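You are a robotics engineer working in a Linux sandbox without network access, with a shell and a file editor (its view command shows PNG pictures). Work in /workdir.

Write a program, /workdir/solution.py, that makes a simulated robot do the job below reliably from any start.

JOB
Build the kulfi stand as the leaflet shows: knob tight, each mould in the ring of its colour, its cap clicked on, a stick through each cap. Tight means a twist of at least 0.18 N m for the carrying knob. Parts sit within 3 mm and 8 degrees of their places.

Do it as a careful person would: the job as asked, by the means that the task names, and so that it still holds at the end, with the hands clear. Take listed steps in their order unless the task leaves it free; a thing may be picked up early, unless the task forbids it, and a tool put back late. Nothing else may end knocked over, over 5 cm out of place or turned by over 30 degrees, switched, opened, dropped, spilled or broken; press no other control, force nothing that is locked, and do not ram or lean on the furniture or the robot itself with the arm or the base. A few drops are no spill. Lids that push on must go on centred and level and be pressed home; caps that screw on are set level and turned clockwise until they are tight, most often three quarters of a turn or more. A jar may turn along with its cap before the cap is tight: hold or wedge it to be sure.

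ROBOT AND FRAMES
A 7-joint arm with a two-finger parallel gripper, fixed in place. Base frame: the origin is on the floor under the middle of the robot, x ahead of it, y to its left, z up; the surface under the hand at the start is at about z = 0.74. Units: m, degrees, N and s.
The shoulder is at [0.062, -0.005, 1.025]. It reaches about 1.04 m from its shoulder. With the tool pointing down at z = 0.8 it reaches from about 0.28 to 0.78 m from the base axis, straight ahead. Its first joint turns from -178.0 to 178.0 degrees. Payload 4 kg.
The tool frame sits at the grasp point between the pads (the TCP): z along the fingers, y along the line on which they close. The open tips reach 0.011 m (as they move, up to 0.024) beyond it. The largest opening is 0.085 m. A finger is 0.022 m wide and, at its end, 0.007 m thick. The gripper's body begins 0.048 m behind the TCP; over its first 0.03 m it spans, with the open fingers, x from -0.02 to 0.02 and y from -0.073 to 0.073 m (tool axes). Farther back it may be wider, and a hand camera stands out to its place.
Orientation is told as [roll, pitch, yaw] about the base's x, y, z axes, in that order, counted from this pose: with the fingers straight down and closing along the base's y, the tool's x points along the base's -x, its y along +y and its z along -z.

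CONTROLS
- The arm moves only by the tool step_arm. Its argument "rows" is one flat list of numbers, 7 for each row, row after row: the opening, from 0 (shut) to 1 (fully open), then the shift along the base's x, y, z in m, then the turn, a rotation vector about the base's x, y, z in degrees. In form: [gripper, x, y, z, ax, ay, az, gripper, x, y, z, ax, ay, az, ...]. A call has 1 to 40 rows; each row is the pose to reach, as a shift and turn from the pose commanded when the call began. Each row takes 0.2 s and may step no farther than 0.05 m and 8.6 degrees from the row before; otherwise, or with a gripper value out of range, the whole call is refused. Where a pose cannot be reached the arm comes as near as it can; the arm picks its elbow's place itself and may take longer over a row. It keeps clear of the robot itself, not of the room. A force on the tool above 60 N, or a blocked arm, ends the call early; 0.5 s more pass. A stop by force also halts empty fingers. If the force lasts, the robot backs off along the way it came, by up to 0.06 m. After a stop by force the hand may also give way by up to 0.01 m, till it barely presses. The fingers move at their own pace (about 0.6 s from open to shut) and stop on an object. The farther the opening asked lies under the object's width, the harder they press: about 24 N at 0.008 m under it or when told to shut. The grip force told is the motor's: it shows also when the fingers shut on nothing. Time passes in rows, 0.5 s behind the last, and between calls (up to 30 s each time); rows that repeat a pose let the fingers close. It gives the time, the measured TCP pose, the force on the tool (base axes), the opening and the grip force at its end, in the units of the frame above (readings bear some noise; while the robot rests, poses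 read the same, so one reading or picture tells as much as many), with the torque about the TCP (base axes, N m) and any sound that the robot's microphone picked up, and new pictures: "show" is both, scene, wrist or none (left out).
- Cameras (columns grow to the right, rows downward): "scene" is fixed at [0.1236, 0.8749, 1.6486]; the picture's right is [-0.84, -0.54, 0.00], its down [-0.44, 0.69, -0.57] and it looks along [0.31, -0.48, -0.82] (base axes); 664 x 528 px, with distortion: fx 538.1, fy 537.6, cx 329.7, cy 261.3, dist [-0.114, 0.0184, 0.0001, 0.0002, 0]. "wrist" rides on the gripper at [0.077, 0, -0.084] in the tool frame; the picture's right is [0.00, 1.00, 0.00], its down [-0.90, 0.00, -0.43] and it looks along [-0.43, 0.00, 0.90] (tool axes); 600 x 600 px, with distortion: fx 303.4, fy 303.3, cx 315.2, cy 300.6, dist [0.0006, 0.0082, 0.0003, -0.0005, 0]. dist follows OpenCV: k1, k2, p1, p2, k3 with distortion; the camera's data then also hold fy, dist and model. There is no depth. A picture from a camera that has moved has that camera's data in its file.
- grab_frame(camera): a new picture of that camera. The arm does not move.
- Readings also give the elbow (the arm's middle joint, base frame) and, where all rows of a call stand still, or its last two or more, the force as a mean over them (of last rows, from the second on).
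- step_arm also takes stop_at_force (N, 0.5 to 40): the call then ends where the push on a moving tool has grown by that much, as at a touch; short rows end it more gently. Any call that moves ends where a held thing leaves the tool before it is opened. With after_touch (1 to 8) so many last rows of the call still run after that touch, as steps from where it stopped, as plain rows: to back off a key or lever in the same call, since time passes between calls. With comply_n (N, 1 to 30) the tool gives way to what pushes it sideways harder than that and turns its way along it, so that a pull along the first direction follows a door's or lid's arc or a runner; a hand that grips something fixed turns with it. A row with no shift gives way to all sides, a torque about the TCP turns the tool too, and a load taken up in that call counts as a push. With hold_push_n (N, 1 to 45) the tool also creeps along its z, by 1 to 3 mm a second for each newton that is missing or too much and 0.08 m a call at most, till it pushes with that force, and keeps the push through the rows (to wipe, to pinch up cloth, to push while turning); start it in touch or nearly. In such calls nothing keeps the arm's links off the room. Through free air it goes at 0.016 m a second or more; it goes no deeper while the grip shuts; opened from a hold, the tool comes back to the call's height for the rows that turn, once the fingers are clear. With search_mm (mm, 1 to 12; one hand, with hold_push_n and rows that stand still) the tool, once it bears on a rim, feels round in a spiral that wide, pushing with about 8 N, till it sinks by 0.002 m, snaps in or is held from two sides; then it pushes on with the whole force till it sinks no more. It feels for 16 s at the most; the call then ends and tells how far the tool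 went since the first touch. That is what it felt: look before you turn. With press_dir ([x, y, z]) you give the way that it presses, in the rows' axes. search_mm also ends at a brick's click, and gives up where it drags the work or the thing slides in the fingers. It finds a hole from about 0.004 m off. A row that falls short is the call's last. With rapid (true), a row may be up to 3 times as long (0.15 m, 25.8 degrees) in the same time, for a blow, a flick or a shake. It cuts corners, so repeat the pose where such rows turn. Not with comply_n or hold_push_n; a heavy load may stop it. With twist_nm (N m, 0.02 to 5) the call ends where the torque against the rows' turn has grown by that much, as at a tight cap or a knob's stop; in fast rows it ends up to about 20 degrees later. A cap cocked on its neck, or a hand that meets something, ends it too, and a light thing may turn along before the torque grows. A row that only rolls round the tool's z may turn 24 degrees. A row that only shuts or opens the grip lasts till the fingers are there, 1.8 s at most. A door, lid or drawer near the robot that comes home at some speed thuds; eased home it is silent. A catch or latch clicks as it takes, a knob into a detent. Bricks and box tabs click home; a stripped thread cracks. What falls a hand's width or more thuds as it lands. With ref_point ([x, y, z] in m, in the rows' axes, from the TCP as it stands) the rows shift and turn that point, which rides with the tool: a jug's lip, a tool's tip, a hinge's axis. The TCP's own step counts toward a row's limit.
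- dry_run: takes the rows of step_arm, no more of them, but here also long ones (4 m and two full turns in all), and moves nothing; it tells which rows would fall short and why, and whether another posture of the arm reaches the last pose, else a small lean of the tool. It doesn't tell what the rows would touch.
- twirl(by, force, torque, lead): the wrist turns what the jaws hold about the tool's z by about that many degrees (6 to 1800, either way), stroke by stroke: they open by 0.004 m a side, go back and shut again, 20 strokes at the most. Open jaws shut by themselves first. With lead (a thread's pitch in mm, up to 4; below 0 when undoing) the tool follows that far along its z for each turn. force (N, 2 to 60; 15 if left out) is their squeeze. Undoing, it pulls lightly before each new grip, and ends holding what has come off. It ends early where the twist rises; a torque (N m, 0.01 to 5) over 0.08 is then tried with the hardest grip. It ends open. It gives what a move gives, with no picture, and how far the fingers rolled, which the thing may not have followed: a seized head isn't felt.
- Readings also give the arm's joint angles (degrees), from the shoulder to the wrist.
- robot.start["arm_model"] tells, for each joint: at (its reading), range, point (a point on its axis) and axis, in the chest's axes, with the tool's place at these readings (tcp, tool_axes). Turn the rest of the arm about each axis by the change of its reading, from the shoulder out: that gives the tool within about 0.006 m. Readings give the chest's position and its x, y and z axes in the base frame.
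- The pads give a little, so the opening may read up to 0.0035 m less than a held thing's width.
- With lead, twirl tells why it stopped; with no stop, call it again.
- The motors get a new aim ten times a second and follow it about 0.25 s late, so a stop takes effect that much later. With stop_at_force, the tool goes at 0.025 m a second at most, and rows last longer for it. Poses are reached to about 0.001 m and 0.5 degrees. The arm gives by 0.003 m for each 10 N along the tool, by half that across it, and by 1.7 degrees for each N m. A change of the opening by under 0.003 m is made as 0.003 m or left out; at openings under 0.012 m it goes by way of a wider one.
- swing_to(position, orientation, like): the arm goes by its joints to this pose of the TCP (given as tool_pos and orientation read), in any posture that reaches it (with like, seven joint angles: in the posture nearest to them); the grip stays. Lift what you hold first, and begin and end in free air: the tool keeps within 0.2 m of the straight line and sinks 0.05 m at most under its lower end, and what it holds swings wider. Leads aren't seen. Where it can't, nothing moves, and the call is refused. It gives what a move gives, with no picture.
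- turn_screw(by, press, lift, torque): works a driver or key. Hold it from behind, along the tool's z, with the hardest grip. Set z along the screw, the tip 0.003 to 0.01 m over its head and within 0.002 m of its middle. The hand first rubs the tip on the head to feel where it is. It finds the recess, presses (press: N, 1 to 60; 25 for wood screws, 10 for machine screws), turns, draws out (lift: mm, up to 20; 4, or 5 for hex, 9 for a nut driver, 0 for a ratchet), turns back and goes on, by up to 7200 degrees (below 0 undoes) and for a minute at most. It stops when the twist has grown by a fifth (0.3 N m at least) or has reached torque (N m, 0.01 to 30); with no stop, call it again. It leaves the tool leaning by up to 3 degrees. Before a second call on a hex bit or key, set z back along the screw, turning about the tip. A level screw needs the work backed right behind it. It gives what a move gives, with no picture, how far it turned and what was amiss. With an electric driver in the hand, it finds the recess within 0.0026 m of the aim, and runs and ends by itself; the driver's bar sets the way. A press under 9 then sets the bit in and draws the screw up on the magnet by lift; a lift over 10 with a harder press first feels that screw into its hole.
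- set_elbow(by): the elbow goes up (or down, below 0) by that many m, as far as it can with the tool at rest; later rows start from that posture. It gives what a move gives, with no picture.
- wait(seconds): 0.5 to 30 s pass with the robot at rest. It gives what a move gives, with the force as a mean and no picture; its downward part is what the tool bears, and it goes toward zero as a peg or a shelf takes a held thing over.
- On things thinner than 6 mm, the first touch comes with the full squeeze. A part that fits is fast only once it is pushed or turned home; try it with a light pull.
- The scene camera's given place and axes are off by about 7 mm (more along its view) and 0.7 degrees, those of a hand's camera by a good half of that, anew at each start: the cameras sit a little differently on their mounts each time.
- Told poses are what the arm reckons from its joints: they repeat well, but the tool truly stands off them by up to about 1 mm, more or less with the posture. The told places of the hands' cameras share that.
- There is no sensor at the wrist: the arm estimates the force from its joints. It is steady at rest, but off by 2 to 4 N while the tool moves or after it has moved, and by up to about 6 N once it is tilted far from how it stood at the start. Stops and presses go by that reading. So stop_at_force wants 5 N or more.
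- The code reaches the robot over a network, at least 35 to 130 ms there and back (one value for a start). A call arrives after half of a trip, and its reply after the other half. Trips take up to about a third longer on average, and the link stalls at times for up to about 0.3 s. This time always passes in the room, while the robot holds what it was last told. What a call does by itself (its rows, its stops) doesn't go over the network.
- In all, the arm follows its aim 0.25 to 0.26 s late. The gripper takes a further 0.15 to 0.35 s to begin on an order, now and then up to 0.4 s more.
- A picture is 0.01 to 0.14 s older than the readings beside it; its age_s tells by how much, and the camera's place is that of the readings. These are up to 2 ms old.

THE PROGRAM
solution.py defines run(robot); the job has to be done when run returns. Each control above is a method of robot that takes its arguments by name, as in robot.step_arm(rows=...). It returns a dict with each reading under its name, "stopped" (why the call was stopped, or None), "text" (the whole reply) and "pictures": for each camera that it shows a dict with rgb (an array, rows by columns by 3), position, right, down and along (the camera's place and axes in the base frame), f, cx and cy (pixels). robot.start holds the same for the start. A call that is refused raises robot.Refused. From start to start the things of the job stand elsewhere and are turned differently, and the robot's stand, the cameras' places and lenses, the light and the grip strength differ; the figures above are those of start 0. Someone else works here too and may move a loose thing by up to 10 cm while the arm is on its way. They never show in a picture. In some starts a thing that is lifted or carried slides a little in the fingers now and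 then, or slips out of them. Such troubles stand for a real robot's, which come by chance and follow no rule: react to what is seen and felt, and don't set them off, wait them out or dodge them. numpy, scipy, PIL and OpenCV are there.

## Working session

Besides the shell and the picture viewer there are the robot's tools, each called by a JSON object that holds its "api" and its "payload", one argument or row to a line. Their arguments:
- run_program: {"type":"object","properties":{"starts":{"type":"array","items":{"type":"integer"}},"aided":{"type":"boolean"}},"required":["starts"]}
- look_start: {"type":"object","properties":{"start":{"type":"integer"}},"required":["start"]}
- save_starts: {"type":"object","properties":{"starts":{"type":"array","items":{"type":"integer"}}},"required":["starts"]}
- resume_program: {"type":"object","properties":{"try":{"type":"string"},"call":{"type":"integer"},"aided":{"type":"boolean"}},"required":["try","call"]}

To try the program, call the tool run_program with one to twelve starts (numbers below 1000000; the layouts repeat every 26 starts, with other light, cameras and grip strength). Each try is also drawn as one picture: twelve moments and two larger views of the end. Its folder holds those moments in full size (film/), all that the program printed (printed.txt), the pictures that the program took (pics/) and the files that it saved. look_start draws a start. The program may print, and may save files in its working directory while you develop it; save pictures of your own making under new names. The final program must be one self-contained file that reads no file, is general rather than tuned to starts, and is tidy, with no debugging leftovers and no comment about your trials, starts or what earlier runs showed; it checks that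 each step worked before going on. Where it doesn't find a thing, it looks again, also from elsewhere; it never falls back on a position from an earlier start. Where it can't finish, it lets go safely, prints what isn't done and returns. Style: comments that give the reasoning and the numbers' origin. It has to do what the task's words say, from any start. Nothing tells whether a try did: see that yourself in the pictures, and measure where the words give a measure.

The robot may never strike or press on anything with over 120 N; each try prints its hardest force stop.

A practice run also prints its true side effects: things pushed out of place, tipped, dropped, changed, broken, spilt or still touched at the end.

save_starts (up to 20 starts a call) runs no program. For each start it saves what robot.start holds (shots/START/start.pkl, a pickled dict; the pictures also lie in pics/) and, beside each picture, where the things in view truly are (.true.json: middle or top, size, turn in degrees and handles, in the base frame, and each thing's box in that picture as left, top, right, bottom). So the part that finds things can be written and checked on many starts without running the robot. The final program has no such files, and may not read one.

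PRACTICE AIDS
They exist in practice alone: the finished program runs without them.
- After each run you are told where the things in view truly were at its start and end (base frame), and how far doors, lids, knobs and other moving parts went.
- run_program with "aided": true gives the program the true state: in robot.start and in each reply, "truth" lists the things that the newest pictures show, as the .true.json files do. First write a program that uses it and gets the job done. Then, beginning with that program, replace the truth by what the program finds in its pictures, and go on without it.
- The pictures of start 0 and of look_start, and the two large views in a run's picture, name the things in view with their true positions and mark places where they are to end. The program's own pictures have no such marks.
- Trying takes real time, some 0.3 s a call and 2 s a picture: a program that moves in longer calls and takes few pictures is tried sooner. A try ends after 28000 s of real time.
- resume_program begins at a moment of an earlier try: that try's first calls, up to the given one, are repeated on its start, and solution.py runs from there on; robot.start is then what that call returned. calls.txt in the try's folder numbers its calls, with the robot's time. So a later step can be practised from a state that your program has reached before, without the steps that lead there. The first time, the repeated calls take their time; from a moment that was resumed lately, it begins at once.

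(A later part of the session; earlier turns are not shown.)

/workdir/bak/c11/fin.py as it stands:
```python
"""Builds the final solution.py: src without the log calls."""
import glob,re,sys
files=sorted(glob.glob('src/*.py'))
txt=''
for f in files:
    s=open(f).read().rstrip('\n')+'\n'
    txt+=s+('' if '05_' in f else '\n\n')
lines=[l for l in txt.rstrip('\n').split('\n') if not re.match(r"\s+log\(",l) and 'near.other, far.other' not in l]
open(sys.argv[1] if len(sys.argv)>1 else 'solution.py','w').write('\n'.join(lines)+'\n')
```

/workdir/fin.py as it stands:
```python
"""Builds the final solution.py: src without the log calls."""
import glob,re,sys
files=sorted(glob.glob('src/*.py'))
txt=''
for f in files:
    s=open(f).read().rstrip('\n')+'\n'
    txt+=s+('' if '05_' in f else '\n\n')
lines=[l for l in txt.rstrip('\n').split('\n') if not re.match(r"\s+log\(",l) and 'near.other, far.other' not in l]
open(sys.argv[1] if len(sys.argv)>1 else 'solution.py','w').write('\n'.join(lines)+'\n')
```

```bash
cd /workdir && ls runs | tail -40 && cat devlog.py && cat sb.sh && grep -h "move.*stick" runs/043*/log.txt | head -60
```

```text
033_start143
033_start144
033_start145
033_start146
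033_start147
033_start148
033_start149
034_start66
034_start67
034_start68
034_start69
034_start70
034_start71
034_start83
034_start86
035_start67
036_start72
036_start73
036_start74
036_start75
036_start76
036_start77
036_start78
036_start79
037_start77
038_start77
039_start76
040_start72
041_start76
042_start73
043_start87
043_start88
043_start89
043_start90
043_start91
043_start92
043_start93
043_start94
043_start95
043_start96


# ---- DEV ONLY
import pickle, time as _time, traceback as _tb
np.set_printoptions(precision=2, suppress=True, linewidth=200)
_LOG = open('log.txt', 'w'); _JL = open('joints.txt', 'w'); _SNAP = []
def _p(*a): print('%6.1f' % B.arm.reply['time'], *a, file=_LOG, flush=True)
_N = {'kulfi stand': 'stand', 'carrying knob': 'knob', 'bamboo stick': 'stick'}
def _err(part):
    T = [t for t in (_TRUTH[0] or []) if part.name.startswith(_N.get(t['name'], t['name'].replace('mould cap', 'cap')))]
    if not T: return ''
    t = min(T, key=lambda t: norm(part.middle - t['centre']))
    return 'err %s tilt %.1f/%s' % (((part.middle - t['centre']) / MM).round(1), part.tilt, t['tilt'])
_LAST = {}; _CUR = [None]; _TRUTH = [None]; _CALLS = [0]; _PICS = [0]
_call = Arm.call
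def _c(self, control, **a):
    _call(self, control, **a); _CALLS[0] += 1
    if self.reply.get('pictures'):
        _TRUTH[0] = self.reply.get('truth'); _PICS[0] += 1
        for t in _TRUTH[0] or []:
            o = _LAST.get(t['name']); _LAST[t['name']] = t
            if o and o['centre'][2] > .735 and 'stick' not in t['name'] and norm(np.subtract(o['centre'], t['centre'])) > 0.004 and not (_CUR[0] or '').startswith(_N.get(t['name'], t['name'].replace('mould cap', 'cap'))):
                _p('   TRUTH moved', t['name'], o['centre'], t['centre'], t['tilt'], 'pic', _PICS[0])
    q = np.array(self.reply['joint angles']); print('%6.1f' % self.reply['time'], _CALLS[0], q.round().astype(int), self.kin.joints(self.tool).round().astype(int), self.kin.polar(self.tool).round(2), file=_JL, flush=True)
    odd = [l for l in self.reply['text'].split('\n') if not re.match(r'(time|stops so far|mean force|joints allow|tool_pos|orientation|force|ft_torque|width|gripper_force|joint angles|elbow|chest)', l) and 'picture' not in l and '.png' not in l and l.strip()]
    odd = [l for l in odd if not re.match(r'(ran|Ran|done|Done)', l)]
    if odd: _p('   call', _CALLS[0], '|'.join(odd).replace('the force on the tool changed by as much as was asked','FORCE').split('; the commanded pose')[0][:300])
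Arm.call = _c
def log(kind, *a):
    arm = B.arm
    if kind == 'exc':
        _p(_tb.format_exc())
    elif kind == 'find':
        _p('find', a[0], np.array(a[1:5]), a[5].middle.round(3) * 1000, _err(a[5]), 'pic', _PICS[0])
    elif kind == 'move':
        part, m, final = a; _CUR[0] = part.name
        _p('==', part.name, 'final' if final else 'REST', 'cost %.1f' % m.cost, '' if m is NO_MOVE else 'slant %.0f w %.0f/%.0f tcp %s' % (angle_between(m.tool[:3, 2], -Z) * np.sign(m.tool[2, 0]), m.width / MM, m.opening / MM, (m.tool[:3, 3] / MM).round()), 'call', _CALLS[0])
    elif a and isinstance(a[0], Fit):
        f = a[0]; _p('  ', kind, 'pic', _PICS[0], f.change.round(1), 'sup %.2f/%.2f seen %.1f' % (f.support, getattr(f, 'other', f).support, f.seen), _err(f.part), *a[1:])
        v = B.view; _SNAP.append((kind, _PICS[0], f.part.name, f.pose))
    elif kind == 'confirm':
        if a[1] + 0.5 * a[2] < 0.8: _p('   confirm', a[0].name, np.array(a[1:]), 'pic', _PICS[0], _err(a[0]))
    elif kind == 'at grasp':
        _p('   at grasp', ((arm.tool - a[1])[:3, 3] / MM), 'F', arm.force)
    elif kind == 'closed':
        _p('   closed %.1f' % (arm.width / MM), arm.reply['gripper_force'], 'F', arm.force)
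    elif kind == 'placed':
        p = a[0]; _p('   placed', ((inverse(p.carrier.pose @ p.seat) @ p.pose)[:3, 3] / MM).round(1), _err(p), *a[1:])
    elif kind == 'text':
        _p('   z %.1f' % ((arm.tool[2, 3] - TABLE_Z) / MM), 'F', arm.force, 'T', arm.torque, 'w %.1f' % (arm.width / MM), *a)
    else:
        _p('  ', kind, *[round(x, 2) if isinstance(x, float) else x for x in a], 'F', arm.force)
_VIEWS = []
_look = Scout.look
def _l(self):
    v = _look(self); P = self.arm.reply['pictures']['wrist']
    _VIEWS.append({k: x for k, x in P.items() if k != 'rgb'} | dict(n=_PICS[0], call=_CALLS[0], width=v.width, truth=_TRUTH[0], poses=[p.pose for p in self.scene.parts], built=[p.name for p in self.scene.built], held=self.held and (self.held.name, self.held.pose), holders=[h.pose for h in self.scene.holders]))
    return v
Scout.look = _l
_run = run
def run(robot):
    t0 = _time.process_time()
    try: _run(robot)
    except Exception as e:
        _p(_tb.format_exc()); print('EXC', repr(e)[:200])
    finally:
        g = B.scene.ground
        pickle.dump(dict(views=_VIEWS, snaps=_SNAP, mount=B.mount.__dict__, area=B.scene.area and B.scene.area.__dict__ | dict(barred=0), ground=g and g.__dict__ | dict(region=g.region.__dict__ | dict(barred=0)), start={k: v for k, v in robot.start.items() if k != 'pictures'}), open('dev.pkl', 'wb'))
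        _p('END calls', _CALLS[0], 'pics', _PICS[0], 'cpu %.0f' % (_time.process_time() - t0))
_init = Scout.__init__
def _i(self, robot):
    global B
    B = self; _init(self, robot)
Scout.__init__ = _i
_nm = Planner.next_move
def _n(self, part):
    _VIEWS.append(dict(_VIEWS[-1] if _VIEWS else {}, n=1000 + _CALLS[0], call=_CALLS[0], poses=[p.pose for p in self.scene.parts], built=[p.name for p in self.scene.built], holders=[h.pose for h in self.scene.holders], held=None))
    return _nm(self, part)
Planner.next_move = _n
import builtins as _bi
def print(*a, **k):
    if k or not str(a[0]).startswith(('Setback', 'The knob')): _bi.print(*a, **k)
#!/bin/bash
# sb.sh RUN_start : setbacks and moves, condensed
grep -E "==|DROP|SETBACK|aim off|Error|stand carried" runs/$1/log.txt | sed -E 's/ +/ /g; s/ F \[[^]]*\]//; s/ T \[[^]]*\]//; s/stick for the ([a-z]+) cap/st \1/g; s/there was no way to grip the.*/noway/; s/ w [0-9]+\/[0-9]+ tcp \[[^]]*\]//; s/^ ?[0-9.]+ //; s/SETBACK/!/; s/ cost//; s/slant /s/; s/call /c/; s/z [0-9.]+ w [0-9.]+ //' | uniq -c | sed -E 's/^ +1 //; s/^ +//' | grep -A${3:-12} -m${2:-99} DROP | tr '\n' ';' | sed 's/== //g' | cut -c1-${4:-900}; echo
```

```bash
cd /workdir && for f in runs/0{2[5-9],3,4}*/log.txt; do awk -v F=$f '/== stick.*final/{ s=$0; match(s,/slant -?[0-9]+/); sl=substr(s,RSTART+6,RLENGTH-6)+0; if(pending!="") print pending, "->", "none"; pending=""; if(sl<-17){pending=F" slant "sl" "substr(s,index(s,"cost"),9)" "substr(s,index(s,"tcp"),22)}} /SETBACK|placed|DROP/{ if(pending!=""){print pending, "->", substr($0,8,70); pending=""}}' $f; done | sed 's/runs.//; s/.log.txt//' | cut -c1-170
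```

```text
034_start67 slant -45 cost 4.8  tcp [ 19.   0. 124.] c ->    SETBACK the stick for the blue cap has slid in the fingers F [2.3 0
034_start67 slant -30 cost 2.4  tcp [ 10.   0. 122.] c ->    placed pic 174 [ 0.3 -0.3  0.1  0.5  0.8  0. ] sup 0.87/0.88 seen 0
034_start68 slant -23 cost 2.7  tcp [  8.   0. 135.] c ->    placed pic 106 [ 0.3 -0.2  0.1  0.6  0.6  0. ] sup 0.88/0.88 seen 0
034_start68 slant -23 cost 2.1  tcp [  8.   0. 122.] c ->    placed pic 123 [ 0.3 -0.3  0.1  1.   0.5  0. ] sup 0.81/0.82 seen 0
034_start69 slant -23 cost 2.3  tcp [  8.   0. 122.] c ->    placed pic 113 [-0.   0.2  0.  -0.7 -0.3  0. ] sup 0.87/0.87 seen 0
034_start69 slant -23 cost 2.2  tcp [  8.   0. 122.] c ->    placed pic 126 [ 0.4 -0.2  0.1  0.7  0.3  0. ] sup 0.84/0.82 seen 0
034_start70 slant -23 cost 2.2  tcp [  8.   0. 122.] c ->    placed pic 169 [-0.1 -0.3  0.1  0.6  0.6  0. ] sup 0.84/0.86 seen 0
034_start70 slant -23 cost 2.1  tcp [  8.   0. 122.] c ->    placed pic 182 [-0.1  0.4  0.1 -0.4 -0.6  0. ] sup 0.79/0.81 seen 0
034_start71 slant -23 cost 2.2  tcp [  8.   0. 122.] c ->    placed pic 85 [-0.2  0.1  0.  -0.3 -0.1  0. ] sup 0.82/0.78 seen 0.
034_start71 slant -23 cost 2.2  tcp [  8.   0. 122.] c ->    placed pic 98 [-0.1  0.1  0.  -0.  -0.2  0. ] sup 0.78/0.85 seen 0.
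034_start83 slant -52 cost 2.7  tcp [ 14.   0. 118.] c ->    placed pic 146 [-1.  -0.7  0.6  2.  -0.6  0. ] sup 0.85/0.88 seen 0
034_start83 slant -52 cost 4.4  tcp [ 19.   0. 125.] c ->    SETBACK there is no free way for the hand F [-0.4 -3.  -0.8]
034_start83 slant -52 cost 4.4  tcp [ 19.   0. 125.] c ->    SETBACK there is no free way for the hand F [-0.4 -3.  -0.8]
034_start83 slant -52 cost 4.4  tcp [ 19.   0. 125.] c ->    SETBACK there is no free way for the hand F [-0.4 -3.  -0.8]
034_start83 slant -52 cost 4.4  tcp [ 19.   0. 125.] c ->    SETBACK there is no free way for the hand F [-0.4 -3.  -0.8]
034_start83 slant -52 cost 4.4  tcp [ 19.   0. 125.] c ->    SETBACK there is no free way for the hand F [-0.4 -3.  -0.8]
034_start83 slant -52 cost 4.4  tcp [ 19.   0. 125.] c ->    SETBACK there is no free way for the hand F [-0.4 -3.  -0.8]
034_start83 slant -52 cost 4.4  tcp [ 19.   0. 125.] c ->    SETBACK there is no free way for the hand F [-0.4 -3.  -0.8]
034_start83 slant -52 cost 4.4  tcp [ 19.   0. 125.] c ->    SETBACK there is no free way for the hand F [-0.4 -3.  -0.8]
034_start83 slant -52 cost 4.4  tcp [ 19.   0. 125.] c ->    SETBACK there is no free way for the hand F [-0.4 -3.  -0.8]
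034_start83 slant -52 cost 4.4  tcp [ 19.   0. 125.] c ->    SETBACK there is no free way for the hand F [-1.1 -1.6 -0.1]
034_start83 slant -52 cost 4.4  tcp [ 19.   0. 125.] c ->    SETBACK there is no free way for the hand F [-1.1 -1.6 -0.1]
034_start83 slant -52 cost 4.4  tcp [ 19.   0. 125.] c ->    SETBACK there is no free way for the hand F [-1.1 -1.6 -0.1]
034_start83 slant -52 cost 4.4  tcp [ 19.   0. 125.] c ->    SETBACK there is no free way for the hand F [-1.1 -1.6 -0.1]
034_start83 slant -52 cost 4.4  tcp [ 19.   0. 125.] c ->    SETBACK there is no free way for the hand F [-1.1 -1.6 -0.1]
034_start86 slant -38 cost 2.5  tcp [ 12.   0. 121.] c ->    placed pic 119 [-0.3 -0.5  0.1  1.   0.5  0. ] sup 0.81/0.85 seen 0
036_start72 slant -23 cost 2.1  tcp [  8.   0. 122.] c ->    SETBACK the arm stopped short (stopped in row 11: the held thing le
036_start72 slant -52 cost 3.8  tcp [ 18.   0. 118.] c ->    placed pic 167 [-0.2 -0.7  0.4  1.4 -0.1  0. ] sup 0.80/0.82 seen 0
036_start72 slant -23 cost 2.1  tcp [  8.   0. 122.] c ->    placed pic 180 [ 0.5 -0.1  0.1 -1.1  0.5  0. ] sup 0.72/0.72 seen 0
036_start72 slant -23 cost 2.0  tcp [  8.   0. 122.] c ->    SETBACK the arm stopped short (stopped in row 6: the held thing lef
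036_start72 slant -23 cost 2.0  tcp [  8.   0. 122.] c ->    placed pic 196 [ 0.   0.6  0.1 -0.7  0.7  0. ] sup 0.78/0.80 seen 0
036_start74 slant -52 cost 2.6  tcp [ 14.   0. 118.] c ->    placed pic 127 [-0.1  0.8  0.4 -1.2  0.5  0. ] sup 0.90/0.90 seen 0
036_start78 slant -23 cost 2.0  tcp [  8.   0. 122.] c ->    placed pic 115 [-0.1 -0.1  0.   0.2  0.1  0. ] sup 0.87/0.87 seen 0
036_start79 slant -30 cost 2.4  tcp [ 10.   0. 122.] c ->    placed pic 183 [-0.  -0.4  0.1  0.9  0.1  0. ] sup 0.84/0.84 seen 0
043_start90 slant -45 cost 3.7  tcp [ 11.   0. 120.] c ->    placed pic 126 [ 0.1 -1.   0.4  1.5  0.7  0. ] sup 0.86/0.86 seen 0
043_start92 slant -23 cost 1.9  tcp [  8.   0. 122.] c ->    placed pic 127 [-0.1  0.7 -0.   1.   0.9  0. ] sup 0.75/0.80 seen 0
043_start92 slant -52 cost 3.2  tcp [ 15.   0. 131.] c ->    placed pic 141 [ 0.  -0.7  0.5  1.2  0.4  0. ] sup 0.79/0.81 seen 0
043_start94 slant -23 cost 2.2  tcp [  8.   0. 122.] c ->    placed pic 181 [ 0.1 -0.1 -0.  -0.1  0.3  0. ] sup 0.73/0.83 seen 0
043_start95 slant -23 cost 2.3  tcp [  8.   0. 122.] c ->    SETBACK the arm stopped short (stopped in row 10: the held thing le
043_start95 slant -45 cost 4.3  tcp [ 18.   0. 120.] c ->    SETBACK the stick for the yellow cap has slid in the fingers F [0.9
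043_start95 slant -23 cost 2.3  tcp [  8.   0. 122.] c ->    placed pic 167 [-0.2 -0.3  0.1  0.7 -0.4  0. ] sup 0.65/0.84 seen 0
043_start95 slant -52 cost 3.3  tcp [ 16.   0. 133.] c ->    SETBACK something has been moved F [1.  1.8 1. ]
043_start95 slant -45 cost 5.4  tcp [ 11.   0. 133.] c ->    SETBACK something has been moved F [1.4 1.9 0.4]
043_start95 slant -23 cost 2.3  tcp [  8.   0. 122.] c ->    placed pic 206 [-0.1  0.2  0.1 -0.5  0.2  0. ] sup 0.85/0.85 seen 0
043_start96 slant -23 cost 2.4  tcp [  8.   0. 122.] c ->    placed pic 117 [ 0.  -0.2  0.1  0.5  0.2  0. ] sup 0.77/0.77 seen 0
```

```bash
cd /workdir && export OMP_NUM_THREADS=1 OPENBLAS_NUM_THREADS=1 && rm -rf bak/c16 && cp -r src bak/c16 && python fin.py && python chk.py; awk 'length>120{print FILENAME": "FNR}' solution.py; wc solution.py; grep -n "log(" solution.py; python -m py_compile solution.py && echo ok
```

```text
unused global run
  2617  17156 135954 solution.py
ok
```

```bash
cd /workdir && cat src/05_head.py src/10_base.py src/20_arm.py src/30_view.py
```

```text
"""Builds the kulfi stand in the leaflet's order: drip dish, holder plate, spacer, knob, moulds, caps, sticks.

The wrist camera surveys the table and is calibrated on the hand's own outline. Parts are found by fitting models of
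their shapes to the edges in several pictures. Then each part is looked at from close by, gripped, measured in the
fingers, lined up over its seat, lowered by feel, fastened and looked at again. A step that fails raises a Setback,
after which the part is searched for anew and its grip is planned afresh.
"""
import collections
import contextlib
import copy
import functools
import itertools
import re

import cv2
import numpy as np
from scipy import ndimage
from scipy.spatial import KDTree
from scipy.spatial.transform import Rotation

MM = 0.001
X, Y, Z = np.eye(3)
TABLE_Z = 0.74  # told with the job; the parts' true heights are measured
BOARD_Z = TABLE_Z + 10 * MM  # the wooden boards that the parts are laid out on


class Setback(Exception):
    """A step did not work; the caller looks again and makes a new plan."""


# ---------------------------------------------------------------- geometry
# A pose is a 4x4 matrix. Angles are in degrees.

def unit(v):
    v = np.asarray(v, float)
    return v / np.maximum(np.linalg.norm(v, axis=-1, keepdims=True), 1e-12)


def norm(v):
    return np.linalg.norm(v, axis=-1)


def wrap(angle, period=360.0):
    return (angle + period / 2) % period - period / 2


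def heading(v):
    return np.degrees(np.arctan2(v[1], v[0]))


def towards(angle):
    return np.array([np.cos(np.radians(angle)), np.sin(np.radians(angle)), 0.0])


def angle_between(a, b):
    return np.degrees(np.arccos(np.clip(unit(a) @ unit(b), -1, 1)))


def cross(a, b):
    return np.array([a[1] * b[2] - a[2] * b[1], a[2] * b[0] - a[0] * b[2], a[0] * b[1] - a[1] * b[0]])


def signed_angle(a, b, axis):
    return np.degrees(np.arctan2(cross(a, b) @ axis, a @ b))


def turn(axis, angle):
    return cv2.Rodrigues(np.radians(angle) * np.asarray(axis, float))[0]


def rotvec(matrix):
    return Rotation.from_matrix(matrix[:3, :3]).as_rotvec(degrees=True)


def pose(position=(0, 0, 0), axes=None):
    result = np.eye(4)
    result[:3, 3] = position
    if axes is not None:
        result[:3, :3] = axes
    return result


def inverse(frame):
    return np.linalg.inv(frame)


def apply(frame, points):
    return np.asarray(points, float) @ frame[:3, :3].T + frame[:3, 3]


def shifted(frame, shift):
    return pose(frame[:3, 3] + shift, frame[:3, :3])


def turned_about(frame, point, rotation):
    return pose(point + rotation @ (frame[:3, 3] - point), rotation @ frame[:3, :3])


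def shortest_turn(a, b):
    """The smallest rotation that takes direction a to direction b."""
    axis = cross(a, b)
    if norm(axis) < 1e-9:
        axis = cross(a, X if abs(a[0]) < 0.9 else Y)
    return turn(unit(axis), angle_between(a, b))


def blend(a, b, share):
    between = rotvec(b[:3, :3] @ a[:3, :3].T)
    return pose(a[:3, 3] + share * (b[:3, 3] - a[:3, 3]), turn(between, share) @ a[:3, :3])


def gap(a, b):
    """Distance and angle between two poses."""
    cosine = (np.trace(a[:3, :3].T @ b[:3, :3]) - 1) / 2
    return norm(a[:3, 3] - b[:3, 3]), np.degrees(np.arccos(np.clip(cosine, -1, 1)))


def tool_axes(camera_side, lean=0.0):
    """Fingers down, closing on a level line, with the camera towards the heading camera_side.

    A positive lean swings the fingertips towards that side, which brings the camera on top.
    """
    return turn(Z, camera_side) @ turn(Y, -lean) @ np.diag([1.0, -1.0, -1.0])


def small_pose(values):
    """A pose from a shift in mm and a rotation vector in degrees."""
    return pose(np.asarray(values[:3]) * MM, turn(values[3:], 1))
# ---------------------------------------------------------------- the arm

class Kinematics:
    """The arm with its elbow straight up (third joint at zero), which is the posture it is kept in."""

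    # Well inside the joints' ranges. Near zero at the fourth the arm is stretched, and at the sixth its wrist flips.
    LOW = np.array([-170, -20, -1, 17, -125, 14, -160])
    HIGH = np.array([170, 115, 1, 138, 125, 112, 160])

    def __init__(self, start):
        model = start["arm_model"]
        points = np.array(model["point"])
        self.shoulder = np.array(start["chest position"]) + [*points[0, :2], points[1, 2]]
        self.upper = norm(points[3] - points[1])
        self.fore = norm(points[5] - points[3])
        self.hand = norm(points[5] - model["tcp"])

    def azimuth(self, point):
        return heading(np.asarray(point)[:2] - self.shoulder[:2])

    def radius(self, point):
        return norm(np.asarray(point)[:2] - self.shoulder[:2])

    def joints(self, tool):
        """Joint angles for a tool pose; an arm that is too short comes out stretched."""
        along = tool[:3, 2]
        wrist = tool[:3, 3] - self.hand * along - self.shoulder
        cosine = (wrist @ wrist - self.upper ** 2 - self.fore ** 2) / (2 * self.upper * self.fore)
        elbow = np.arccos(np.clip(cosine, -1, 1))
        lift = (np.arctan2(np.hypot(wrist[0], wrist[1]), wrist[2])
                - np.arctan2(self.fore * np.sin(elbow), self.upper + self.fore * np.cos(elbow)))
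        swing = heading(wrist)
        forearm = np.sin(lift + elbow) * towards(swing) + np.cos(lift + elbow) * Z
        hinge = unit(cross(forearm, along))
        return np.array([swing, np.degrees(lift), 0.0, np.degrees(elbow),
                         signed_angle(towards(swing + 90), hinge, -forearm), angle_between(forearm, along),
                         signed_angle(hinge, -tool[:3, 1], -along)])

    def margin(self, tool):
        """Degrees left to the nearest joint limit; below zero the pose is not to be used."""
        q = self.joints(tool)
        return np.delete(np.minimum(q - self.LOW, self.HIGH - q), 2).min()

    def polar(self, tool):
        """A pose as azimuth, radius, height, lean (a level rotation vector) and spin about the fingers."""
        azimuth = self.azimuth(tool[:3, 3])
        axes = turn(Z, -azimuth) @ tool[:3, :3]
        lean = shortest_turn(-Z, axes[:, 2])
        last_joint = self.joints(tool)[6]
        spin = last_joint + wrap(heading(lean.T @ axes[:, 0]) - last_joint)
        return np.array([azimuth, self.radius(tool[:3, 3]), tool[2, 3], *rotvec(lean), spin])

    def from_polar(self, values):
        azimuth, radius, height, *lean, spin = values
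        return pose([*(self.shoulder + radius * towards(azimuth))[:2], height],
                    turn(Z, azimuth) @ turn(lean, 1) @ tool_axes(spin))

    def drawn_in(self, tool):
        """The pose, moved level towards the shoulder, or pointed less at it, as far as it takes to be in reach."""
        inwards = -towards(self.azimuth(tool[:3, 3] - self.hand * tool[:3, 2]))
        for _ in range(300):
            q = self.joints(tool)
            if q[5] > self.HIGH[5] + 4 and tool[:3, 2] @ inwards > 0.1:
                tool = turned_about(tool, tool[:3, 3], turn(cross(Z, inwards), 1))
            elif q[3] < self.LOW[3] - 4:
                tool = shifted(tool, 1.5 * MM * inwards)
            else:
                break
        return tool

    def arc(self, start, end):
        """Poses from start to end, round the shoulder, spinning the way that does not wind the wrist up."""
        a, b = self.polar(start), self.polar(end)
        count = int(np.ceil(max(gap(start, end)[0] / 0.025, np.abs(b - a).max() / 6.0, 1)))
        return [self.drawn_in(self.from_polar(a + (b - a) * i / count)) for i in range(1, count)] + [end]


class Arm:
    """Moves the tool through poses. Rows count from the pose last commanded, which is not told, so aim tracks it."""

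    FULL_OPENING = 0.085
    GIVE = 0.68 * MM  # for each newton; measured as the tool's lag behind its aim when it presses down

    def __init__(self, robot):
        self.robot = robot
        self.kin = Kinematics(robot.start)
        self.reply = robot.start
        self.opening = self.FULL_OPENING
        self.aim = self.tool
        self.clicks = 0

    @property
    def tool(self):
        axes = Rotation.from_euler("xyz", self.reply["orientation"], degrees=True).as_matrix()
        return pose(self.reply["tool_pos"], axes @ np.diag([-1.0, 1.0, -1.0]))

    @property
    def width(self):
        return self.reply["width"]

    @property
    def force(self):
        return np.array(self.reply["force"])

    @property
    def torque(self):
        return np.array(self.reply["ft_torque"])

    def astray(self):
        """Whether the arm has left its working posture: it picks its elbow's place itself, and its wrist may flip."""
        return np.abs(self.reply["joint angles"] - self.kin.joints(self.tool)).max() > 70

    def call(self, control, **arguments):
        try:
            self.reply = getattr(self.robot, control)(**arguments)
        except self.robot.Refused as refusal:
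            raise Setback(f"the robot refused a move ({refusal})") from refusal
        self.clicks += bool(re.search(r"heard.*(snap|click)", self.reply["text"]))

    def follow(self, poses, **options):
        """One row for each pose. Returns whether all of them were run."""
        for first in range(0, len(poses), 40):
            batch = poses[first:first + 40]
            rows = [[min(self.opening / self.FULL_OPENING, 1.0), *(p[:3, 3] - self.aim[:3, 3]),
                     *rotvec(p[:3, :3] @ self.aim[:3, :3].T)] for p in batch]
            self.call("step_arm", rows=np.ravel(rows).tolist(), **options)
            if self.reply["stopped"] or "out of reach" in self.reply["text"]:
                self.aim = self.tool
                return False
            self.aim = shifted(self.tool, -self.GIVE * self.force[2] * Z) if "hold_push_n" in options else batch[-1]
        return True

    def through(self, waypoints, step=0.03, swing=7.0, **options):
        """Straight lines through the waypoints, at most step metres and swing degrees a row (0.2 s)."""
        poses, last = [], self.aim
        for waypoint in waypoints:
            distance, angle = gap(last, waypoint)
            count = int(max(distance / step, angle / swing) * 0.99) + 1
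            poses += [blend(last, waypoint, (i + 1) / count) for i in range(count)]
            last = waypoint
        return self.follow(poses, **options)

    def line(self, target, step=0.03, **options):
        return self.through([target], step, **options)

    def rise(self, height, step=0.01, **options):
        return self.line(self.kin.drawn_in(shifted(self.aim, height * Z)), step, **options)

    def stay(self, rows=1, **options):
        return self.follow([self.aim] * rows, **options)

    def ease(self):
        """Takes any push off, so that the hand does not spring forward when it comes free."""
        if gap(self.aim, self.tool)[0] > 1 * MM:
            self.line(self.tool, 5 * MM)

    def grip(self, opening):
        self.opening = max(opening, 0.0)
        self.stay(2)

    def swing(self, target):
        """Goes to a pose by the joints, ending with the elbow up."""
        axes = target[:3, :3] @ np.diag([-1.0, 1.0, -1.0])
        self.call("swing_to", position=target[:3, 3].tolist(), like=self.kin.joints(target).tolist(),
                  orientation=Rotation.from_matrix(axes).as_euler("xyz", degrees=True).tolist())
        self.aim = self.tool
# ---------------------------------------------------------------- pictures

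class Mount:
    """Where the wrist camera sits on the tool: as told, and the correction that calibration finds."""

    def __init__(self):
        self.samples = []
        self.told = np.eye(4)
        self.correction = np.eye(4)
        self.grey = None  # the table's colour as this camera shows it

    def note(self, tool, camera):
        # The tool's angles are told to 0.1 degrees only, so the told mount is averaged.
        self.samples.append(inverse(tool) @ camera)
        mean = np.mean(self.samples, axis=0)
        self.told = pose(mean[:3, 3], Rotation.from_matrix(mean[:3, :3]).as_matrix())

    @property
    def true(self):
        return self.told @ self.correction


class View:
    """One picture with the place of its camera."""

    def __init__(self, picture, mount=None, width=None):
        self.rgb = np.ascontiguousarray(picture["rgb"])
        axes = np.array([picture["right"], picture["down"], picture["along"]]).T
        self.told = pose(picture["position"], Rotation.from_matrix(axes).as_matrix())
        self.focal = np.array([picture["f"], picture.get("fy", picture["f"])])
        self.centre = np.array([picture["cx"], picture["cy"]])
        self.dist = np.array(picture.get("dist", np.zeros(5)), float)
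        self.mount, self.width = mount, width
        self.maps = {}
        self.hidden_by = []  # what the hand held
        self.masked = []  # the same, where nothing of interest lies in front of it
        self.range = self.focal[0] * 1.9 * MM  # farther off, a pixel is too coarse for the small parts

    @property
    def camera(self):
        return self.told if self.mount is None else self.told @ self.mount.correction

    @property
    def eye(self):
        return self.camera[:3, 3]

    @property
    def tool(self):
        return self.told @ inverse(self.mount.told)

    def pixels(self, local):
        """Pixels of points in the camera's frame; NaN behind it and where the lens model folds over."""
        depth = np.where(local[..., 2] > 5 * MM, local[..., 2], np.nan)
        x, y = local[..., 0] / depth, local[..., 1] / depth
        r2 = x * x + y * y
        k1, k2, p1, p2, k3 = self.dist.tolist()
        radial = np.where(r2 < 2.5, 1 + r2 * (k1 + r2 * (k2 + r2 * k3)), np.nan)
        return np.stack([x * radial + 2 * p1 * x * y + p2 * (r2 + 2 * x * x),
                         y * radial + 2 * p2 * x * y + p1 * (r2 + 2 * y * y)], -1) * self.focal + self.centre

    def project(self, points):
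        return self.pixels(apply(inverse(self.camera), points))


def sample(image, pixels, outside=0.0):
    """The image's values at an array of pixels of any shape, between the pixels' centres."""
    flat = np.nan_to_num(pixels.reshape(-1, 2), nan=-9.0).astype(np.float32)
    count = len(flat)
    flat = np.vstack([flat, np.zeros((512 - count % 512, 2), np.float32)])  # remap wants a short-sided grid
    values = cv2.remap(image, flat.reshape(-1, 512, 2), None, cv2.INTER_LINEAR, borderValue=[outside] * 4)
    return values.reshape(len(flat), *image.shape[2:])[:count].reshape(pixels.shape[:-1] + image.shape[2:])


def cells(image, pixels):
    """Rows and columns of the nearest pixels; the border's where they lie outside."""
    nearest = np.clip(np.nan_to_num(pixels) + 0.5, 0, np.float32(image.shape[1::-1]) - 1).astype(np.int32)
    return nearest[..., 1], nearest[..., 0]


def pick(image, pixels):
    return image[cells(image, pixels)]
```

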